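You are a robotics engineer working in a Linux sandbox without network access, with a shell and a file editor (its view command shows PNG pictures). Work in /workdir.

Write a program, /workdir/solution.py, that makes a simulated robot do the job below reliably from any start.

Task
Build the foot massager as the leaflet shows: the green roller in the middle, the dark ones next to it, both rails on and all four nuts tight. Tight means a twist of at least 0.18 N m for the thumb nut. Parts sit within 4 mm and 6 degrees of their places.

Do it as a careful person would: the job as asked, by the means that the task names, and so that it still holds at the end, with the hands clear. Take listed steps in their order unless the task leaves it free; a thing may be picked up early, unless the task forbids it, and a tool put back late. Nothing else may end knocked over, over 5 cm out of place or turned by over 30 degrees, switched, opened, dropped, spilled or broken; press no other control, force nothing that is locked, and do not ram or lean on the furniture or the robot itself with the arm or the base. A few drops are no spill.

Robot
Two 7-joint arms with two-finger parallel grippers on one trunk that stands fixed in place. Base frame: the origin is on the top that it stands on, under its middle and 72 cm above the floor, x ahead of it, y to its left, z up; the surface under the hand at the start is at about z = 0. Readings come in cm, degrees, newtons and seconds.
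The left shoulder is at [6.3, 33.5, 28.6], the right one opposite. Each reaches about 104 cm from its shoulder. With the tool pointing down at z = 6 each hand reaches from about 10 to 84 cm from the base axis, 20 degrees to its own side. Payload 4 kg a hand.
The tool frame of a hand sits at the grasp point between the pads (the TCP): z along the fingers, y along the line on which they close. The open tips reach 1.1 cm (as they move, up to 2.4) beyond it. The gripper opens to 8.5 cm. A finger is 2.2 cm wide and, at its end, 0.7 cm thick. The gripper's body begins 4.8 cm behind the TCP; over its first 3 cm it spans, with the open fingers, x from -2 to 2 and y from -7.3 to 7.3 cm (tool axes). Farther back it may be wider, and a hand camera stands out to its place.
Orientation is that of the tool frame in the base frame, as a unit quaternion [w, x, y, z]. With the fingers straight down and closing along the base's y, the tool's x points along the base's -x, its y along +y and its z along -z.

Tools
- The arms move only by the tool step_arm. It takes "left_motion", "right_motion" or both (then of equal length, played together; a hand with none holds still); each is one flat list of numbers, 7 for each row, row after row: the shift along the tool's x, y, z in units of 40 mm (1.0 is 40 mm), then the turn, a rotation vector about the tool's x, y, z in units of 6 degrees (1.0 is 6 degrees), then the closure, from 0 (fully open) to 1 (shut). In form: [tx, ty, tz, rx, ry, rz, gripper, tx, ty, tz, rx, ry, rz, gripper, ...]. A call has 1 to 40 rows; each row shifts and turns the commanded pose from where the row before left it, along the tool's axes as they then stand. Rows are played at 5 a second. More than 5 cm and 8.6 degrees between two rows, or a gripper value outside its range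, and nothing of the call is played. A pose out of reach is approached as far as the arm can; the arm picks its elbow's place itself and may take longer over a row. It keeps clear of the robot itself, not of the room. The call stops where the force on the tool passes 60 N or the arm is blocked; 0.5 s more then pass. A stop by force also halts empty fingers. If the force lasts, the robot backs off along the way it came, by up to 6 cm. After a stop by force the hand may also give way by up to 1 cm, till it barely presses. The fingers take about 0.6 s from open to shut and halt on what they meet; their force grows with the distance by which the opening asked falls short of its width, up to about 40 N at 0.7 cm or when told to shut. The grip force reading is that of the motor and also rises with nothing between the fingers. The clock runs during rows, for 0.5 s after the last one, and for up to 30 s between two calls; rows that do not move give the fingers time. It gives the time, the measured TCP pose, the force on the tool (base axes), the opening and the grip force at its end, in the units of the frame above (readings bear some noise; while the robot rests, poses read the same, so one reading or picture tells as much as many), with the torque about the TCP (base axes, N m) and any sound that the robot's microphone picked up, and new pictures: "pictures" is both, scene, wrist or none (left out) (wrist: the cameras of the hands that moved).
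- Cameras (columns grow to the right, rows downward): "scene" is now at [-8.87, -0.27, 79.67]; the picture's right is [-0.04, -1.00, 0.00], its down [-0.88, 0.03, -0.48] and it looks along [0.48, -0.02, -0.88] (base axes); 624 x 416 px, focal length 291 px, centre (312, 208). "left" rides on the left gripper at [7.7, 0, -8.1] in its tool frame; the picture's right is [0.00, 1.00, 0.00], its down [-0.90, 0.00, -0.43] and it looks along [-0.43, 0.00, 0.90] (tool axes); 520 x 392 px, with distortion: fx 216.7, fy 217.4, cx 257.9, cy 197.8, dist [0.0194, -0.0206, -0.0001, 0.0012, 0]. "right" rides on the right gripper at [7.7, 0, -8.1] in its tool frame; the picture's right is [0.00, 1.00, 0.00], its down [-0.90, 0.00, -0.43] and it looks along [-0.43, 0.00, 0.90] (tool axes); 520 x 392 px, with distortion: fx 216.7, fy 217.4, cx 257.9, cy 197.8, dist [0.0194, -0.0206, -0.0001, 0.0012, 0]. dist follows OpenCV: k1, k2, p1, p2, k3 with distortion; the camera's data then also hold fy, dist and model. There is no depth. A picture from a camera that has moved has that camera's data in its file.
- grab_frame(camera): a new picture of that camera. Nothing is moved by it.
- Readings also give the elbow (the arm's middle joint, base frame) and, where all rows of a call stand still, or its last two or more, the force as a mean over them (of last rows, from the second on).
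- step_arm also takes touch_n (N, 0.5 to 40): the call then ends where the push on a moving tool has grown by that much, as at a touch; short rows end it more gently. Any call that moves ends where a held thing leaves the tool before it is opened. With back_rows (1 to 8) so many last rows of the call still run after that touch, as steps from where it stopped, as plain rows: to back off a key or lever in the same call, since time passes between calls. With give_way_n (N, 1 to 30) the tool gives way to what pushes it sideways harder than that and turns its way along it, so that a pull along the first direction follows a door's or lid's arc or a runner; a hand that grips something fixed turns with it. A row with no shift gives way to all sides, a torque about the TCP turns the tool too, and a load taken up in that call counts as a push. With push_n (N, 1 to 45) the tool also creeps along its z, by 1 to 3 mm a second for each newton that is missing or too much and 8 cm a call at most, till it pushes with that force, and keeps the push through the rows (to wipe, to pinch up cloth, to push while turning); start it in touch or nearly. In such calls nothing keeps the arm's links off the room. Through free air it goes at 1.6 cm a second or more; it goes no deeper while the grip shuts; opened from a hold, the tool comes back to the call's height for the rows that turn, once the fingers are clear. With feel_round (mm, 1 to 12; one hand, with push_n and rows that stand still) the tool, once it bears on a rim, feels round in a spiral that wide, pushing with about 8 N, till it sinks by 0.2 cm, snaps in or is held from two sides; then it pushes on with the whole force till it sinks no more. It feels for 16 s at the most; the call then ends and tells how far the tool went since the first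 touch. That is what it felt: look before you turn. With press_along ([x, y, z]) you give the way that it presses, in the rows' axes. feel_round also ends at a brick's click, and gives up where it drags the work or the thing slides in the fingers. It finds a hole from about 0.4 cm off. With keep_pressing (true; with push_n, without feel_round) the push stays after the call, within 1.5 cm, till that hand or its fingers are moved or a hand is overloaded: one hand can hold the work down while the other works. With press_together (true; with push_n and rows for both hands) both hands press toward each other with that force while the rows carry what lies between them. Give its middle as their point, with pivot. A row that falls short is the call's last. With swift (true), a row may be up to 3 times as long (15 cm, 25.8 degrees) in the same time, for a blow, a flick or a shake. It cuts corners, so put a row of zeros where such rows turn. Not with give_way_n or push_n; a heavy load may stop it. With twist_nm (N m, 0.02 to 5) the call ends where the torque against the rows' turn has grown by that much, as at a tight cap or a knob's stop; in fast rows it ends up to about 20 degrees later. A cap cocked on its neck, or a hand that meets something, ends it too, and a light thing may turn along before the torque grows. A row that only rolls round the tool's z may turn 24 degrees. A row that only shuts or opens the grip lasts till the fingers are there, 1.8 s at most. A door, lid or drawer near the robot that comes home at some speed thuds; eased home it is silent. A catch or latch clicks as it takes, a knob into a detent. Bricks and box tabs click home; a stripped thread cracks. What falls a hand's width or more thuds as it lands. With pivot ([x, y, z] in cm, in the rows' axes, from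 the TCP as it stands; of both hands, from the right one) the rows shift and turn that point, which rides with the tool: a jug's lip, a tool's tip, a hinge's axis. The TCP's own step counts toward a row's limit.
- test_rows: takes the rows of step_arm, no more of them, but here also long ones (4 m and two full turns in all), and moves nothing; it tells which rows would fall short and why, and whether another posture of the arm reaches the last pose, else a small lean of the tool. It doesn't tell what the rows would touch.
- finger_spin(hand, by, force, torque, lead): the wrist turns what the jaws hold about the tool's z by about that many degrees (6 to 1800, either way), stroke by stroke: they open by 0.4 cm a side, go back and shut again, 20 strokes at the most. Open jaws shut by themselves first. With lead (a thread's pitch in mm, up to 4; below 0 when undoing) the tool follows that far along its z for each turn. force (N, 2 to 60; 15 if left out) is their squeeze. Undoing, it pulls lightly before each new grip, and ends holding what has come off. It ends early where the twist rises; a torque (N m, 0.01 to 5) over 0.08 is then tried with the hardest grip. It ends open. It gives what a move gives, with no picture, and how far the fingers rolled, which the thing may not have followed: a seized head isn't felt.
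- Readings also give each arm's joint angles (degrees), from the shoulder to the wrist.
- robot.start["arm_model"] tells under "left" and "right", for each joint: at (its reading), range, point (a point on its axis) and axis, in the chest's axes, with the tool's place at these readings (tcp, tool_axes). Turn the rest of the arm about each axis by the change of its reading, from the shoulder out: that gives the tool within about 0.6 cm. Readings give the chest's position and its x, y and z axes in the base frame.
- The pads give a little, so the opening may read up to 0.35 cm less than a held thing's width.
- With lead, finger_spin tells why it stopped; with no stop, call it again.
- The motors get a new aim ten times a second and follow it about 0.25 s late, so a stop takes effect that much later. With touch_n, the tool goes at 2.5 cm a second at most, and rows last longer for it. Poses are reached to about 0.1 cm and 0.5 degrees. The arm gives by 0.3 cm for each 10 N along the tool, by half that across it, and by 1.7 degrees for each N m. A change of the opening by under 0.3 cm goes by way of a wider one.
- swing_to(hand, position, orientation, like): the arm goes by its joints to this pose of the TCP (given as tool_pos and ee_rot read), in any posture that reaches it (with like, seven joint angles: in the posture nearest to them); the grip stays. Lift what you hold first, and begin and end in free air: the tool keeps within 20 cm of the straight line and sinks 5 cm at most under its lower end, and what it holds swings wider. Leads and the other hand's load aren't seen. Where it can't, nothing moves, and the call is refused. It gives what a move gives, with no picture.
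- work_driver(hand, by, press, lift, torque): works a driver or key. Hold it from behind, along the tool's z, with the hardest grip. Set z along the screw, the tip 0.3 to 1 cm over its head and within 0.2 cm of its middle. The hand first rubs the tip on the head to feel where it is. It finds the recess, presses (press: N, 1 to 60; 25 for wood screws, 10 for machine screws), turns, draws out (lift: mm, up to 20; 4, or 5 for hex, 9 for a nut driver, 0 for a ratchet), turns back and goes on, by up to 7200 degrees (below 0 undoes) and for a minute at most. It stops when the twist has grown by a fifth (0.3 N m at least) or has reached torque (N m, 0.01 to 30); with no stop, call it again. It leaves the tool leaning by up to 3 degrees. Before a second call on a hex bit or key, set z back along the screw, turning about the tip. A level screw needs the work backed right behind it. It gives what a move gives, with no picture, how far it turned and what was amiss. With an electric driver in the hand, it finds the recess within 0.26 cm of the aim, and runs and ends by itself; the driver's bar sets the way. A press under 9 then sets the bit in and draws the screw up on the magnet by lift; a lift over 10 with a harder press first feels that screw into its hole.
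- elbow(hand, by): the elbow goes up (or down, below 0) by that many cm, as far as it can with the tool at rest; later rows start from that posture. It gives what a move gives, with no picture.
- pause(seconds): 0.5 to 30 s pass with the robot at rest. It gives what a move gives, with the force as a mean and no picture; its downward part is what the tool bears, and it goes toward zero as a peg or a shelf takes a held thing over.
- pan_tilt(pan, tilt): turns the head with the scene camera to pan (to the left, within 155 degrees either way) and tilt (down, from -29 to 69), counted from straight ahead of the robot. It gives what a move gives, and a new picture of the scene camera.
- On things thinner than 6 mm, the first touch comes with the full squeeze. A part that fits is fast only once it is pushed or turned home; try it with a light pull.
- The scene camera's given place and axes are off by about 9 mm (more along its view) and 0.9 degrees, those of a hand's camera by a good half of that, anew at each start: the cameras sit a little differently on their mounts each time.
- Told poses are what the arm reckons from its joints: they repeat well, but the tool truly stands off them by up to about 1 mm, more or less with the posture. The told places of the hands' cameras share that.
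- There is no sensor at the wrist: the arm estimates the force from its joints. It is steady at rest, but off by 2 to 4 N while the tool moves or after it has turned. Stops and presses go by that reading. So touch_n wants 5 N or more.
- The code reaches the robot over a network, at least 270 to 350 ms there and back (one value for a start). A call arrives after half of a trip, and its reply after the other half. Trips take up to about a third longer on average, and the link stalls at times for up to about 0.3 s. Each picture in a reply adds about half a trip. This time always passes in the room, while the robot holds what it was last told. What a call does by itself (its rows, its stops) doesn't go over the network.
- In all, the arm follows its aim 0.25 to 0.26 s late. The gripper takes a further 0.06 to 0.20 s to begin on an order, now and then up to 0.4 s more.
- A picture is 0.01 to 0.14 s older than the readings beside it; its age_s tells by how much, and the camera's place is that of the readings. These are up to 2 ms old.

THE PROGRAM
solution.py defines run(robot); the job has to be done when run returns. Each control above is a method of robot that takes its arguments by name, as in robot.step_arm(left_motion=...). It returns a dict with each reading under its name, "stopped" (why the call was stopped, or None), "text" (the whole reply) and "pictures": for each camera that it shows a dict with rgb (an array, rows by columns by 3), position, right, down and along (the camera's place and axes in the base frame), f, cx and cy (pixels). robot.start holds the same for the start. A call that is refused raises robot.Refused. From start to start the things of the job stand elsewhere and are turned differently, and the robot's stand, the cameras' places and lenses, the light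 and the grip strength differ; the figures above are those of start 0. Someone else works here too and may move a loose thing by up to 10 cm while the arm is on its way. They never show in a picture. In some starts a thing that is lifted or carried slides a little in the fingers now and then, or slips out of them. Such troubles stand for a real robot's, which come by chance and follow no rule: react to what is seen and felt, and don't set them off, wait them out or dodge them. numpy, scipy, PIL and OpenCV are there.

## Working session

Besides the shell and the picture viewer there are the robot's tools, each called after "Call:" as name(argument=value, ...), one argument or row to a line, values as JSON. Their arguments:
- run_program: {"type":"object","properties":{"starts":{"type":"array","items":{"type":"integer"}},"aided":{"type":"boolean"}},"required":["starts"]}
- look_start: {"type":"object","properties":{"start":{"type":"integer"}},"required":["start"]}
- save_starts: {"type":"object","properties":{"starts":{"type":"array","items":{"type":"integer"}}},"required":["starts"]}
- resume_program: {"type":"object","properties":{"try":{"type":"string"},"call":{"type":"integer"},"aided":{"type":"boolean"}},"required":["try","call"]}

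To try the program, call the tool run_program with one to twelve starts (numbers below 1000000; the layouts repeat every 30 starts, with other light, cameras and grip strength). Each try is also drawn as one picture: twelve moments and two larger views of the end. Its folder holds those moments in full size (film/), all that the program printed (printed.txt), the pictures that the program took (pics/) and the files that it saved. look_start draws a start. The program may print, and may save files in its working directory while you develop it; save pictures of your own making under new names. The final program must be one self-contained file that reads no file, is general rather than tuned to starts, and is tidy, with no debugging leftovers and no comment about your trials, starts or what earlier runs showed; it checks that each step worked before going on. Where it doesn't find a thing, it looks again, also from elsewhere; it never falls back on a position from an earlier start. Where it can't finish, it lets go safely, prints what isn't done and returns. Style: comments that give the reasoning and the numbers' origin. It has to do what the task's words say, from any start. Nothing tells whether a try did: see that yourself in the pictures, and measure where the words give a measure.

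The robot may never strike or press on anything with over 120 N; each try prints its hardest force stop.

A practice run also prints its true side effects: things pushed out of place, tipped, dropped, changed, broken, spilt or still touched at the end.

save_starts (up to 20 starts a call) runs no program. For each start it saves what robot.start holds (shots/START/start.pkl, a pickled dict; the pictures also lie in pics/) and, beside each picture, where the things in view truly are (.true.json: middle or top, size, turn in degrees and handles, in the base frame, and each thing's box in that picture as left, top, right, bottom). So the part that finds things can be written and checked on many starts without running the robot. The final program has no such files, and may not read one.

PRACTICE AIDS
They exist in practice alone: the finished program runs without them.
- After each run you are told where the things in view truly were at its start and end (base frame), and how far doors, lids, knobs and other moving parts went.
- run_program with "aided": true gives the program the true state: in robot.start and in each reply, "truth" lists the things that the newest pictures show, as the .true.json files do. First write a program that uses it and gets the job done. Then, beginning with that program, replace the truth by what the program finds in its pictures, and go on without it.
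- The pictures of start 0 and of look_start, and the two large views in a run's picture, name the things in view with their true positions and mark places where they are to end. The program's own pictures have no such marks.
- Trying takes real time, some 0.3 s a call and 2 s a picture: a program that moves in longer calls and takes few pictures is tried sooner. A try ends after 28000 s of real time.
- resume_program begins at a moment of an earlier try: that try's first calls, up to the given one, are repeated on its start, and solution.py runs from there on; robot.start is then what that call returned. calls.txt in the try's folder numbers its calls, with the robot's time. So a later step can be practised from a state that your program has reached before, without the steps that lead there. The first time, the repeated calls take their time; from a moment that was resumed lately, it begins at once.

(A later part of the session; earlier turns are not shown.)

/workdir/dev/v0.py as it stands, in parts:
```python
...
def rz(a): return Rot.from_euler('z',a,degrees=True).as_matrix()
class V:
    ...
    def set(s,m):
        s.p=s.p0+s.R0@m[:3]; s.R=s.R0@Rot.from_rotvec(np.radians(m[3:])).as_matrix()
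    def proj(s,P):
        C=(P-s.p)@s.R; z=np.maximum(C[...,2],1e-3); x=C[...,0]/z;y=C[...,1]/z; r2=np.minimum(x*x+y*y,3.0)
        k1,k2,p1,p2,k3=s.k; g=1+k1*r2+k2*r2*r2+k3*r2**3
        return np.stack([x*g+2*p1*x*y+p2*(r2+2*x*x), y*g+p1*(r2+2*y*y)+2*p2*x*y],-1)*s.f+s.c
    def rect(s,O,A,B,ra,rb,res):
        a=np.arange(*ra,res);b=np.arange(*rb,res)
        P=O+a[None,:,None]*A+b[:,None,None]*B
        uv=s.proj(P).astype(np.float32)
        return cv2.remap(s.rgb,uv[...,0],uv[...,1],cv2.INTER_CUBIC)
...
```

View /workdir/v/a.png

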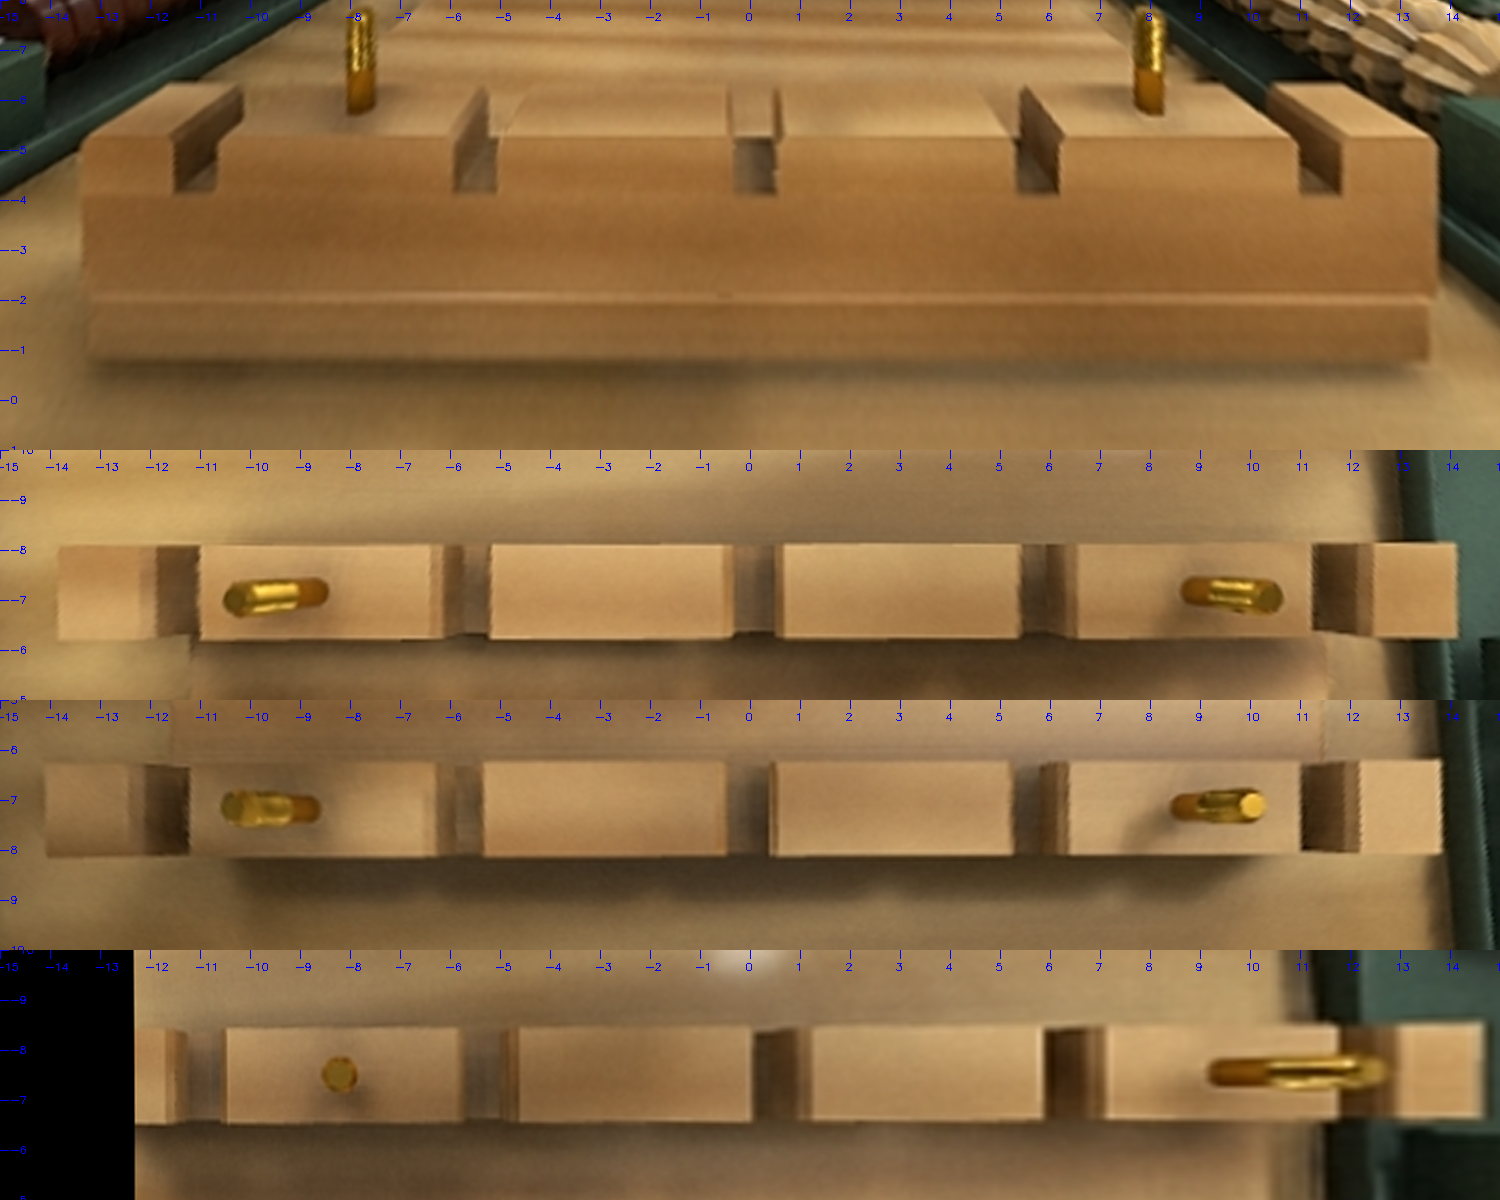

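```bash
cd /workdir; cat >> dev/v0.py <<'EOF'
from scipy.optimize import least_squares
from scipy import ndimage as ndi
def sample(img,uv):
    return cv2.remap(img,uv[...,0].astype(np.float32),uv[...,1].astype(np.float32),cv2.INTER_CUBIC,borderMode=cv2.BORDER_REPLICATE)
def edges(v,P,T,reach,feat=None):
    uv=v.proj(P); t=v.proj(P+0.05*T)-uv; t/=np.linalg.norm(t,axis=1,keepdims=True)+1e-9; n=t[:,::-1]*[1,-1]
    s=np.arange(-reach-1,reach+1.01,0.25)
    img=v.feat if feat is None else feat
    prof=sum(sample(img,uv[:,None]+s[None,:,None]*n[:,None]+k*t[:,None]) for k in (-1,0,1))/3
    if prof.ndim==2: prof=prof[...,None]
    g=np.linalg.norm(ndi.gaussian_filter1d(prof,2,axis=1,order=1),axis=2)*4
    w=np.exp(-0.5*(s/reach*1.2)**2)
    pk=(g[:,1:-1]>=g[:,:-2])&(g[:,1:-1]>=g[:,2:])
    sc=np.where(pk,(g*w)[:,1:-1],0); sc[:,:3]=0; sc[:,-3:]=0
    i=sc.argmax(1)+1; r=np.arange(len(P))
    a,b,c=g[r,i-1],g[r,i],g[r,i+1]
    d=s[i]+0.25*0.5*(a-c)/np.minimum(a-2*b+c,-1e-9)
    ok=(sc.max(1)>0)&(np.linalg.norm((uv-v.c)/v.f,axis=1)<1.3)&(uv.min(1)>4)&(uv[:,0]<515)&(uv[:,1]<387)&(((P-v.p)@v.R[:,2])>2)
    return uv+d[:,None]*n,n,np.where(ok,b,0)
def seg(a,b,step):
    a,b=np.array(a,float),np.array(b,float); L=np.linalg.norm(b-a); n=max(1,int(round(L/step)))
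    return a+(b-a)*((np.arange(n)+.5)/n)[:,None],np.tile((b-a)/L,(n,1))
def segn(a,b,n):
    a,b=np.array(a,float),np.array(b,float); L=np.linalg.norm(b-a)
    return a+(b-a)*((np.arange(n)+.5)/n)[:,None],np.tile((b-a)/L,(n,1))
def draw(v,P,sc=3,col=(0,255,0),im=None):
    if im is None: im=cv2.resize(v.rgb[:,:,::-1],None,fx=sc,fy=sc,interpolation=cv2.INTER_CUBIC)
    for u in v.proj(P):
        u=(u+.5)*sc-.5
        if abs(u).max()<5000: cv2.circle(im,(int(round(u[0])),int(round(u[1]))),1,col,-1)
    return im
EOF
cat > dev/cal0.py <<'EOF'
import sys; sys.path.insert(0,'dev')
from v0 import *
R='runs/005_start0/'
views=[V(f) for f in sorted(glob.glob(R+'f[01]*.pkl'))]+[V(f) for f in sorted(glob.glob(R+'l[01]*.pkl'))]
for v in views:
    L=np.log(v.img+8); v.feat=np.dstack([L.mean(2),1.5*(L[...,0]-L[...,2])]); v.h=int('/l' in v.name)
    dark=cv2.dilate((cv2.morphologyEx((v.img.max(2)<62).astype(np.uint8),cv2.MORPH_OPEN,np.ones((9,9))))*(np.arange(392)[:,None]>235).astype(np.uint8),np.ones((31,31))); v.dark=dark
names='x y z yaw H Wo Wi pitch a L sx sy sr st'.split()
x=np.r_[36.3,3.3,0,-86,4.75,8.3,6.5,5.6,.6,13.5,8.4,7.4,.3,6.9,np.zeros(12),np.zeros(6*len(views))]
def model(x,cam):
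    X,Y,Z,yaw,H,Wo,Wi,pi,a,L,sx,sy,sr,st=x[:14]
    F=rz(yaw);O=np.array([X,Y,Z]); c=(cam-O)@F
    S=[]
    cuts=[-L]+[k*pi+s*a for k in range(-2,3) for s in (-1,1)]+[L]
    for s in (-1,1):
        for i in range(6):
            u0,u1=cuts[2*i],cuts[2*i+1]
            for w in (Wo,Wi): S.append(segn([u0+.2,s*w,H],[u1-.2,s*w,H],3 if i in(0,5) else 8))
        for u in cuts: S.append(segn([u,s*(Wi+.2),H],[u,s*(Wo-.2),H],4))
        for t in (-1,1):
            b=np.array([t*sx,s*sy,0]); d=(c-b)*[1,1,0]; d/=np.linalg.norm(d); e=np.array([-d[1],d[0],0])
            for k in (-1,1): S.append(segn(b+k*sr*e+[0,0,H+.1],b+k*sr*e+[0,0,6.6],6))
    P=np.vstack([s[0] for s in S]);T=np.vstack([s[1] for s in S])
    return P@F.T+O,T@F.T
def setv(x,i):
    v=views[i]; v.set(x[14+6*v.h:20+6*v.h]+x[26+6*i:32+6*i])
def run(x,reach,free,fs):
    obs=[]
    for i,v in enumerate(views):
        setv(x,i); P,T=model(x,v.p); q,n,w=edges(v,P,T,reach)
        qi=np.clip(q.astype(int),0,[519,391]); w[v.dark[qi[:,1],qi[:,0]]>0]=0
        obs.append((q,n,np.clip((w-0.01)/0.05,0,1)))
    def res(x,idx=None):
        out=[]
        for i,v in enumerate(views):
            if idx is not None and i!=idx: continue
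            setv(x,i); q,n,w=obs[i]; out.append(((v.proj(model(x,v.p)[0])-q)*n).sum(1)*w)
        return np.concatenate(out)
    for it in range(4):
        r=res(x); N=len(r)//len(views); J=np.zeros((len(r),len(x)))
        for j in free:
            y=x.copy(); y[j]+=1e-4
            if j<26: J[:,j]=(res(y)-r)/1e-4
            else:
                i=(j-26)//6; J[i*N:(i+1)*N,j]=(res(y,i)-r[i*N:(i+1)*N])/1e-4
        w=1/(1+(r/fs)**2)
        pr=np.zeros(len(x)); pr[26:]=np.tile([1/.1]*3+[1/.2]*3,len(views))**2
        A=(J.T*w)@J+np.diag(pr+1e-6); g=(J.T*w)@r+pr*x
        x=x.copy(); x[free]-=np.linalg.solve(A[np.ix_(free,free)],g[free])
    r=res(x); W=np.concatenate([o[2] for o in obs])
    print(reach,'med',np.median(abs(r[W>.5])),dict(zip(names,np.round(x[:14],3).tolist())),x[14:20],x[20:26])
    return x
base=[0,1,3]+list(range(14,26))
for reach in (10,8,6,5,4): x=run(x,reach,base,reach/4)
for reach in (4,3,3): x=run(x,reach,base+list(range(4,13)),reach/5)
for reach in (3,2,2,2): x=run(x,reach,base+list(range(4,13))+list(range(26,len(x))),reach/5)
for i,v in enumerate(views): print(v.name,x[26+6*i:32+6*i])
np.save('dev/cal0.npy',x)
ims=[]
for i in (0,7,14,16):
    setv(x,i); ims.append(draw(views[i],model(x,views[i].p)[0],2)[::-1,::-1])
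cv2.imwrite('v/a.png',np.vstack([np.hstack(ims[:2]),np.hstack(ims[2:])]))
EOF
time python3 dev/cal0.py
```

```text
10 med 0.7895926353898629 {'x': 36.306, 'y': 3.28, 'z': 0.0, 'yaw': -86.034, 'H': 4.75, 'Wo': 8.3, 'Wi': 6.5, 'pitch': 5.6, 'a': 0.6, 'L': 13.5, 'sx': 8.4, 'sy': 7.4, 'sr': 0.3, 'st': 6.9} [-0.024 -0.386  0.317 -0.063  0.385  0.057] [-0.084  0.028 -0.196  0.657 -0.555  0.685]
8 med 0.5534967329679901 {'x': 36.304, 'y': 3.291, 'z': 0.0, 'yaw': -85.989, 'H': 4.75, 'Wo': 8.3, 'Wi': 6.5, 'pitch': 5.6, 'a': 0.6, 'L': 13.5, 'sx': 8.4, 'sy': 7.4, 'sr': 0.3, 'st': 6.9} [-0.034 -0.423  0.363 -0.067  0.433  0.004] [-0.106  0.039 -0.193  0.739 -0.54   0.741]
6 med 0.5057039950137667 {'x': 36.304, 'y': 3.296, 'z': 0.0, 'yaw': -85.988, 'H': 4.75, 'Wo': 8.3, 'Wi': 6.5, 'pitch': 5.6, 'a': 0.6, 'L': 13.5, 'sx': 8.4, 'sy': 7.4, 'sr': 0.3, 'st': 6.9} [-0.035 -0.429  0.369 -0.081  0.437 -0.001] [-0.111  0.034 -0.188  0.733 -0.532  0.749]
5 med 0.48184796227242477 {'x': 36.305, 'y': 3.299, 'z': 0.0, 'yaw': -85.989, 'H': 4.75, 'Wo': 8.3, 'Wi': 6.5, 'pitch': 5.6, 'a': 0.6, 'L': 13.5, 'sx': 8.4, 'sy': 7.4, 'sr': 0.3, 'st': 6.9} [-0.034 -0.43   0.371 -0.081  0.434 -0.006] [-0.112  0.03  -0.184  0.725 -0.532  0.754]
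4 med 0.45671832223887376 {'x': 36.306, 'y': 3.302, 'z': 0.0, 'yaw': -85.989, 'H': 4.75, 'Wo': 8.3, 'Wi': 6.5, 'pitch': 5.6, 'a': 0.6, 'L': 13.5, 'sx': 8.4, 'sy': 7.4, 'sr': 0.3, 'st': 6.9} [-0.033 -0.429  0.373 -0.078  0.434 -0.011] [-0.113  0.024 -0.177  0.717 -0.533  0.755]
4 med 0.36944294301538244 {'x': 36.304, 'y': 3.297, 'z': 0.0, 'yaw': -86.028, 'H': 4.887, 'Wo': 8.312, 'Wi': 6.484, 'pitch': 5.599, 'a': 0.561, 'L': 13.39, 'sx': 8.408, 'sy': 7.398, 'sr': 0.258, 'st': 6.9} [-0.027 -0.369  0.258 -0.083  0.415  0.012] [-0.102  0.074 -0.294  0.699 -0.562  0.781]
3 med 0.3557841349427975 {'x': 36.305, 'y': 3.297, 'z': 0.0, 'yaw': -86.034, 'H': 4.89, 'Wo': 8.311, 'Wi': 6.481, 'pitch': 5.599, 'a': 0.562, 'L': 13.38, 'sx': 8.409, 'sy': 7.394, 'sr': 0.255, 'st': 6.9} [-0.025 -0.363  0.26  -0.071  0.41   0.011] [-0.103  0.075 -0.29   0.702 -0.561  0.787]
3 med 0.35557583024216255 {'x': 36.305, 'y': 3.297, 'z': 0.0, 'yaw': -86.036, 'H': 4.891, 'Wo': 8.31, 'Wi': 6.481, 'pitch': 5.598, 'a': 0.562, 'L': 13.378, 'sx': 8.409, 'sy': 7.393, 'sr': 0.254, 'st': 6.9} [-0.025 -0.361  0.259 -0.068  0.41   0.013] [-0.103  0.074 -0.29   0.697 -0.563  0.788]
3 med 0.19046964531755572 {'x': 36.279, 'y': 3.3, 'z': 0.0, 'yaw': -86.011, 'H': 4.847, 'Wo': 8.309, 'Wi': 6.484, 'pitch': 5.605, 'a': 0.566, 'L': 13.385, 'sx': 8.406, 'sy': 7.391, 'sr': 0.259, 'st': 6.9} [-0.027 -0.38   0.284 -0.056  0.425  0.004] [-0.098  0.08  -0.262  0.769 -0.573  0.767]
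2 med 0.17621679444705884 {'x': 36.28, 'y': 3.304, 'z': 0.0, 'yaw': -85.987, 'H': 4.854, 'Wo': 8.312, 'Wi': 6.487, 'pitch': 5.607, 'a': 0.572, 'L': 13.383, 'sx': 8.41, 'sy': 7.391, 'sr': 0.263, 'st': 6.9} [-0.027 -0.371  0.272 -0.036  0.425 -0.015] [-0.101  0.08  -0.273  0.766 -0.563  0.747]
2 med 0.17615630128414558 {'x': 36.28, 'y': 3.305, 'z': 0.0, 'yaw': -85.979, 'H': 4.85, 'Wo': 8.311, 'Wi': 6.487, 'pitch': 5.607, 'a': 0.573, 'L': 13.38, 'sx': 8.409, 'sy': 7.392, 'sr': 0.264, 'st': 6.9} [-0.027 -0.371  0.276 -0.033  0.426 -0.021] [-0.102  0.079 -0.268  0.767 -0.56   0.743]
2 med 0.17596717770545847 {'x': 36.28, 'y': 3.306, 'z': 0.0, 'yaw': -85.975, 'H': 4.849, 'Wo': 8.311, 'Wi': 6.487, 'pitch': 5.607, 'a': 0.573, 'L': 13.38, 'sx': 8.408, 'sy': 7.393, 'sr': 0.265, 'st': 6.9} [-0.027 -0.372  0.276 -0.033  0.427 -0.025] [-0.103  0.078 -0.268  0.766 -0.56   0.739]
runs/005_start0/f00.pkl [ 0.009  0.008  0.024 -0.003  0.049  0.021]
runs/005_start0/f01.pkl [ 0.034 -0.018 -0.027  0.035 -0.029 -0.064]
runs/005_start0/f02.pkl [-0.001 -0.034 -0.04  -0.008 -0.035 -0.037]
runs/005_start0/f03.pkl [ 0.002  0.021 -0.007 -0.047 -0.046 -0.014]
runs/005_start0/f04.pkl [ 0.005  0.009 -0.011 -0.09  -0.036  0.003]
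runs/005_start0/f05.pkl [-0.008  0.027 -0.005 -0.046  0.012  0.032]
runs/005_start0/f06.pkl [ 0.004  0.027  0.002 -0.012  0.053 -0.013]
runs/005_start0/f07.pkl [-0.021 -0.002  0.006 -0.012  0.122  0.019]
runs/005_start0/f08.pkl [-0.029 -0.012  0.006  0.005  0.004  0.004]
runs/005_start0/f09.pkl [-0.015 -0.011 -0.005 -0.06  -0.058 -0.008]
runs/005_start0/f10.pkl [-0.025 -0.009 -0.03  -0.056  0.019  0.05 ]
runs/005_start0/f11.pkl [ 0.027 -0.057 -0.023 -0.018 -0.096 -0.027]
runs/005_start0/f12.pkl [-0.011 -0.009 -0.033  0.039  0.013 -0.029]
runs/005_start0/f13.pkl [ 0.043  0.022  0.024  0.088 -0.039  0.001]
runs/005_start0/f14.pkl [ 0.008  0.034  0.012  0.106 -0.029  0.046]
runs/005_start0/f15.pkl [-0.017  0.054  0.052  0.126  0.057  0.057]
runs/005_start0/f16.pkl [ 0.01  -0.022  0.03  -0.026 -0.018 -0.02 ]
runs/005_start0/f17.pkl [-0.015 -0.028  0.024 -0.022  0.056 -0.021]
runs/005_start0/l00.pkl [-0.016 -0.024  0.013  0.038  0.032 -0.022]
runs/005_start0/l01.pkl [-0.038 -0.01  -0.009  0.005 -0.043 -0.028]
runs/005_start0/l02.pkl [-0.018  0.043  0.013 -0.066 -0.063 -0.004]
runs/005_start0/l03.pkl [ 0.037  0.004 -0.008 -0.115  0.006  0.009]
runs/005_start0/l04.pkl [ 0.027 -0.001 -0.003 -0.035  0.098  0.068]
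runs/005_start0/l05.pkl [ 0.007 -0.026 -0.003  0.002  0.111  0.037]
runs/005_start0/l06.pkl [ 0.049 -0.038 -0.024  0.032  0.072  0.036]
runs/005_start0/l07.pkl [ 0.038  0.036  0.015 -0.062 -0.018 -0.009]
runs/005_start0/l08.pkl [ 0.    -0.013 -0.008 -0.036 -0.156 -0.059]
runs/005_start0/l09.pkl [-0.038  0.035  0.023  0.013 -0.042 -0.015]
runs/005_start0/l10.pkl [-0.02   0.005 -0.007  0.118  0.003 -0.011]
runs/005_start0/l11.pkl [-0.028 -0.01  -0.002  0.109 -0.001 -0.002]
real	0m55.459s
user	0m59.801s
sys	0m0.570s
```

View /workdir/v/a.png

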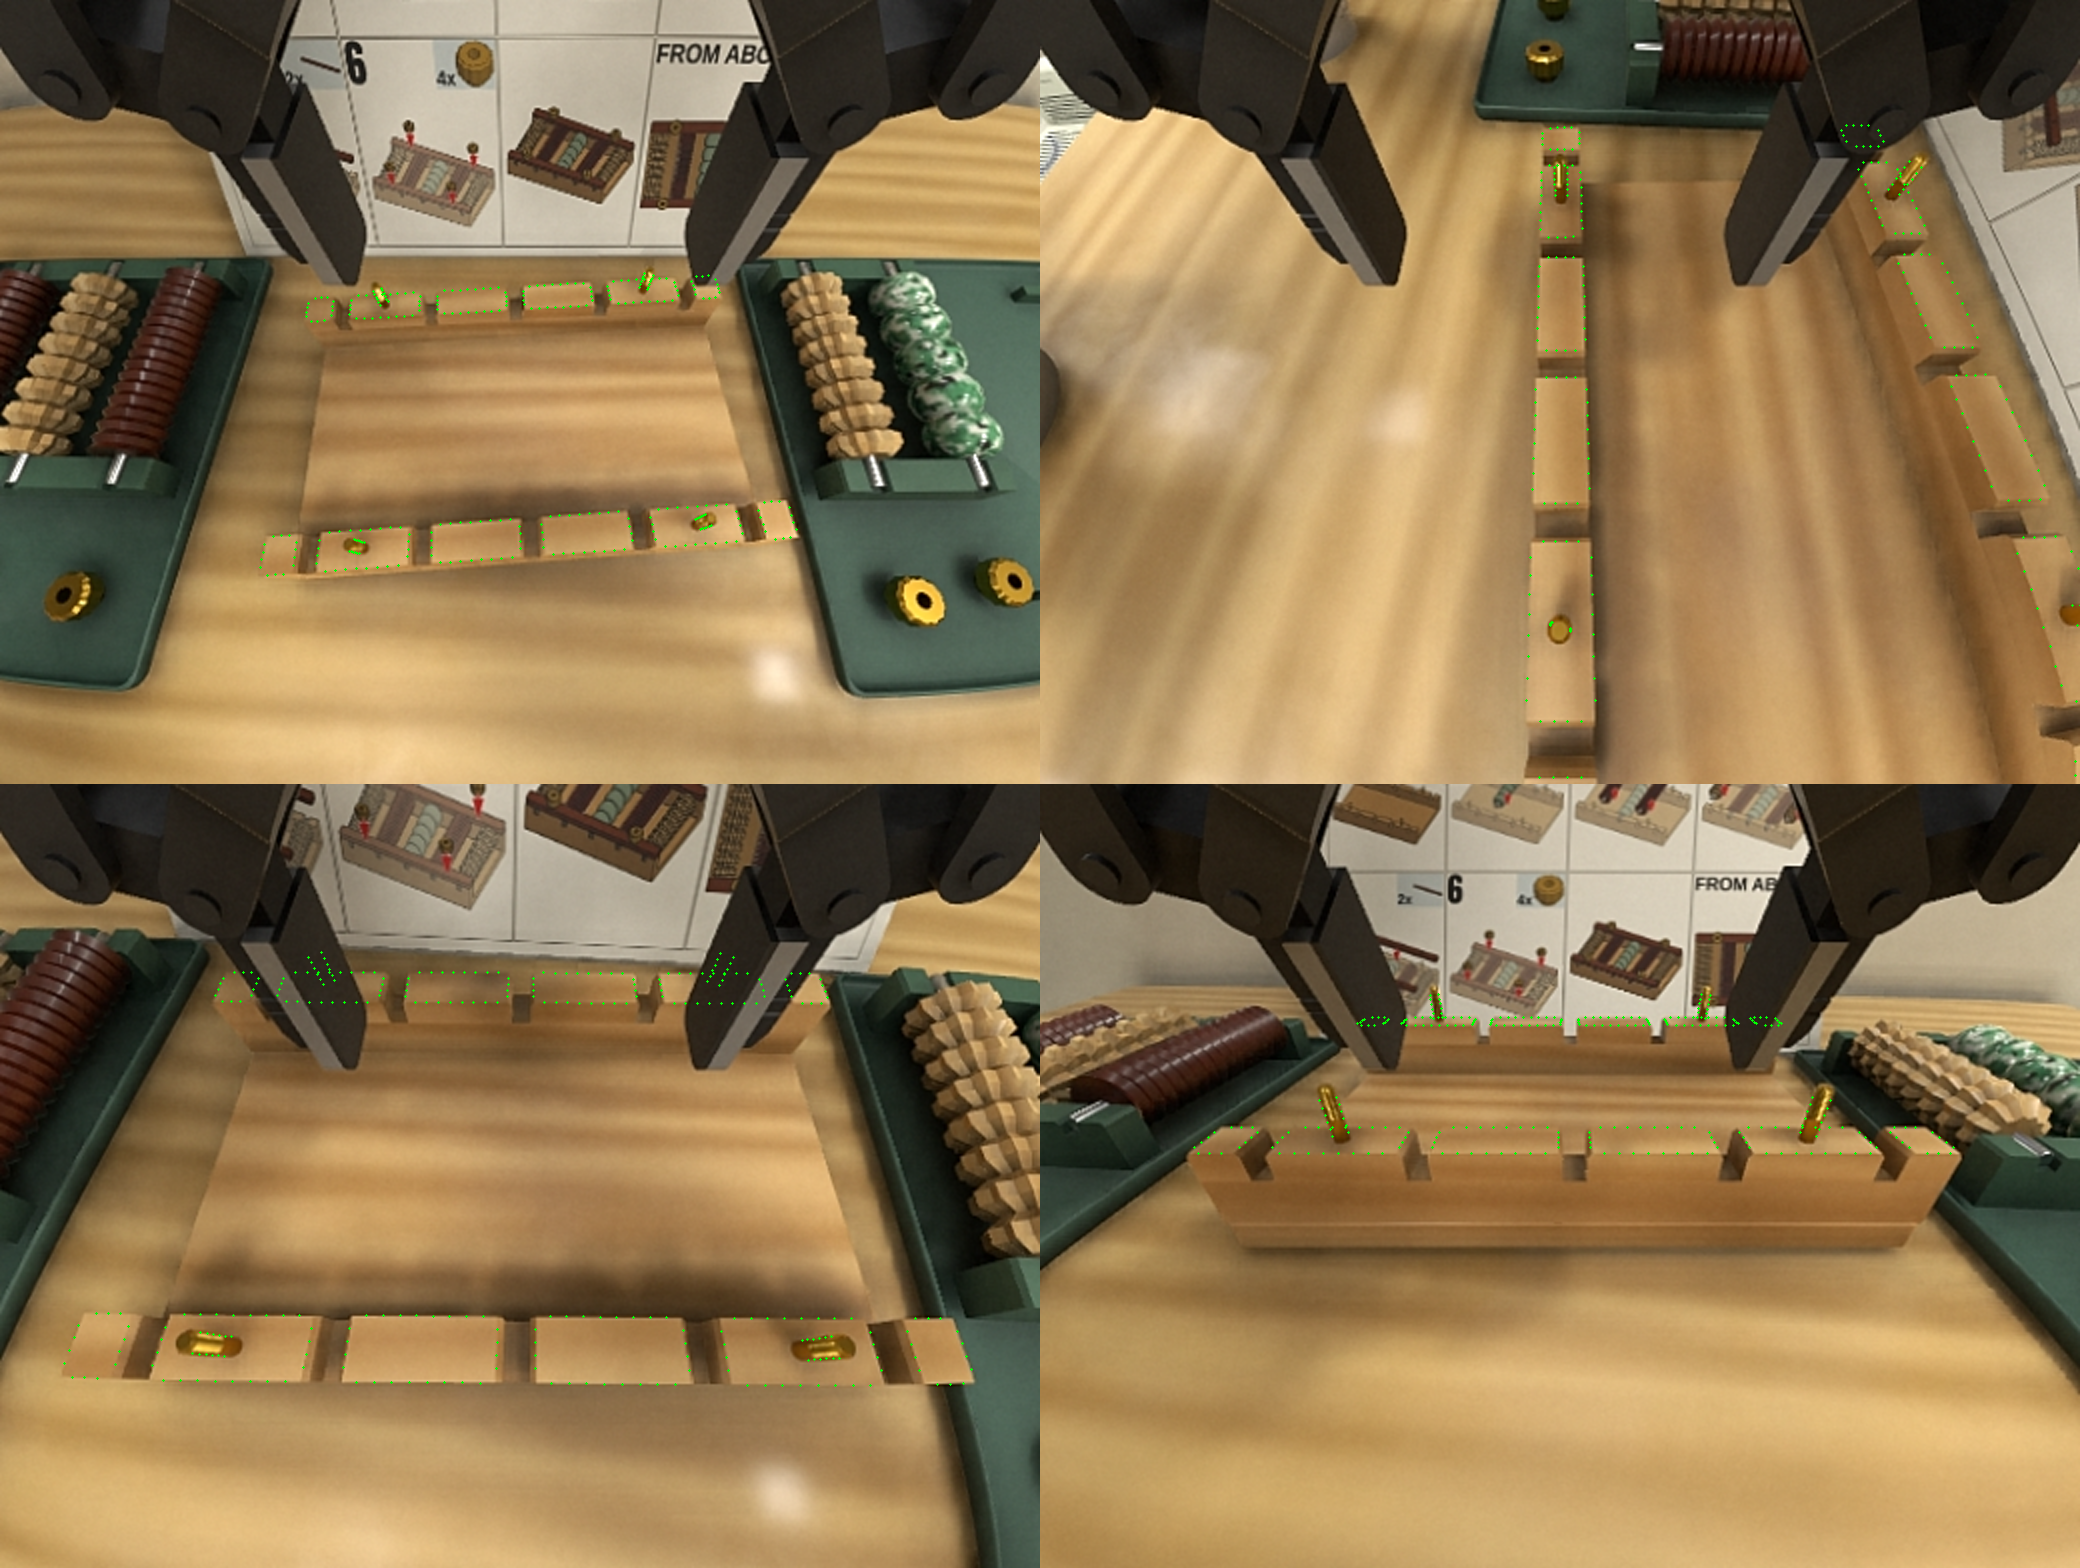

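```bash
cd /workdir; python3 - <<'EOF'
import sys; sys.path.insert(0,'dev')
from v0 import *
R='runs/005_start0/'
x=np.load('dev/cal0.npy')
def VV(n,R=R):
    v=V(R+n+'.pkl'); v.set(x[20:26] if n[0]=='l' or n[:2]=='gl' else x[14:20]); return v
def G(im,ra,rb,res,st=0.5):
    im=np.clip(255*(im/255.)**0.6,0,255).astype(np.uint8)[:,:,::-1].copy()
    for a in np.arange(np.ceil(ra[0]/st)*st,ra[1],st):
        for b in np.arange(np.ceil(rb[0]/st)*st,rb[1],st):
            cv2.circle(im,(int(round((a-ra[0])/res)),int(round((b-rb[0])/res))),1,(255,0,0) if a%1 or b%1 else (0,0,255),-1)
    return im
Z=np.array([0,0,1.]);X=np.array([1.,0,0]);Y=np.array([0,1.,0])
ims=[]
for n,O in (('t04',[26,-18,0]),('t04',[26.8,-23.6,0]),('t02',[26,-18,0]),('t01',[26,-18,0])):
    v=VV(n); O=np.array(O,float); d=(O-v.p)*[1,1,0]; d/=np.linalg.norm(d); e=np.cross(d,Z)
    print(n,v.p,np.degrees(np.arctan2(v.p[2]-1.5,np.linalg.norm((O-v.p)[:2]))))
    ims.append(G(v.rect(O,e,-Z,(-2,2),(-3.5,.5),.01),(-2,2),(-3.5,.5),.01))
row=[np.hstack(ims)];ims=[]
for n,O in (('t04',[26,-18,2.3]),('t05',[26.8,-23.6,2.3]),('t02',[26,-18,2.3]),('t11',[26,-18,2.3])):
    v=VV(n); O=np.array(O,float)
    ims.append(G(v.rect(O,X,-Y,(-2,2),(-2,2),.01),(-2,2),(-2,2),.01))
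row.append(np.hstack(ims))
v=VV('t10'); row.append(G(v.rect(np.array([40,-17,2.9]),X,-Y,(-10,10),(-2.5,2.5),.0125),(-10,10),(-2.5,2.5),.0125))
v=VV('t11'); row.append(G(v.rect(np.array([40,-23.2,2.9]),X,-Y,(-10,10),(-2.5,2.5),.0125),(-10,10),(-2.5,2.5),.0125))
v=VV('ltray2','runs/004_start0/'); row.append(G(v.rect(np.array([40,39.4,2.9]),X,-Y,(-10,10),(-2.5,2.5),.0125),(-10,10),(-2.5,2.5),.0125))
cv2.imwrite('v/a.png',np.vstack(row))
row=[]
v=VV('ltray3','runs/004_start0/'); row.append(G(v.rect(np.array([36,46.5,2.6]),X,-Y,(-15,15),(-2.5,2.5),.01875),(-15,15),(-2.5,2.5),.01875))
v=VV('ltray1','runs/004_start0/'); row.append(G(v.rect(np.array([36,46.5,2.6]),X,-Y,(-15,15),(-2.5,2.5),.01875),(-15,15),(-2.5,2.5),.01875))
v=VV('ltray3','runs/004_start0/'); row.append(G(v.rect(np.array([28,46.5,2.6]),X,-Y,(-8,8),(-2,2),.01),(-8,8),(-2,2),.01))
v=VV('f16'); F=rz(-86);O=np.array([36.28,3.3,0]); row.append(G(v.rect(O-8.3*F[:,1],F[:,0],-Z,(-2,14),(-8,1),.01),(-2,14),(-8,1),.01))
cv2.imwrite('v/b.png',np.vstack(row))
EOF
```

```text
t04 [ 24.528 -11.597   5.937] 34.036634443203006
t04 [ 24.528 -11.597   5.937] 19.963513560226982
t02 [ 22.967 -14.217  12.74 ] 66.66763585057038
t01 [ 19.056 -21.036  12.219] 54.73809220761849
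```

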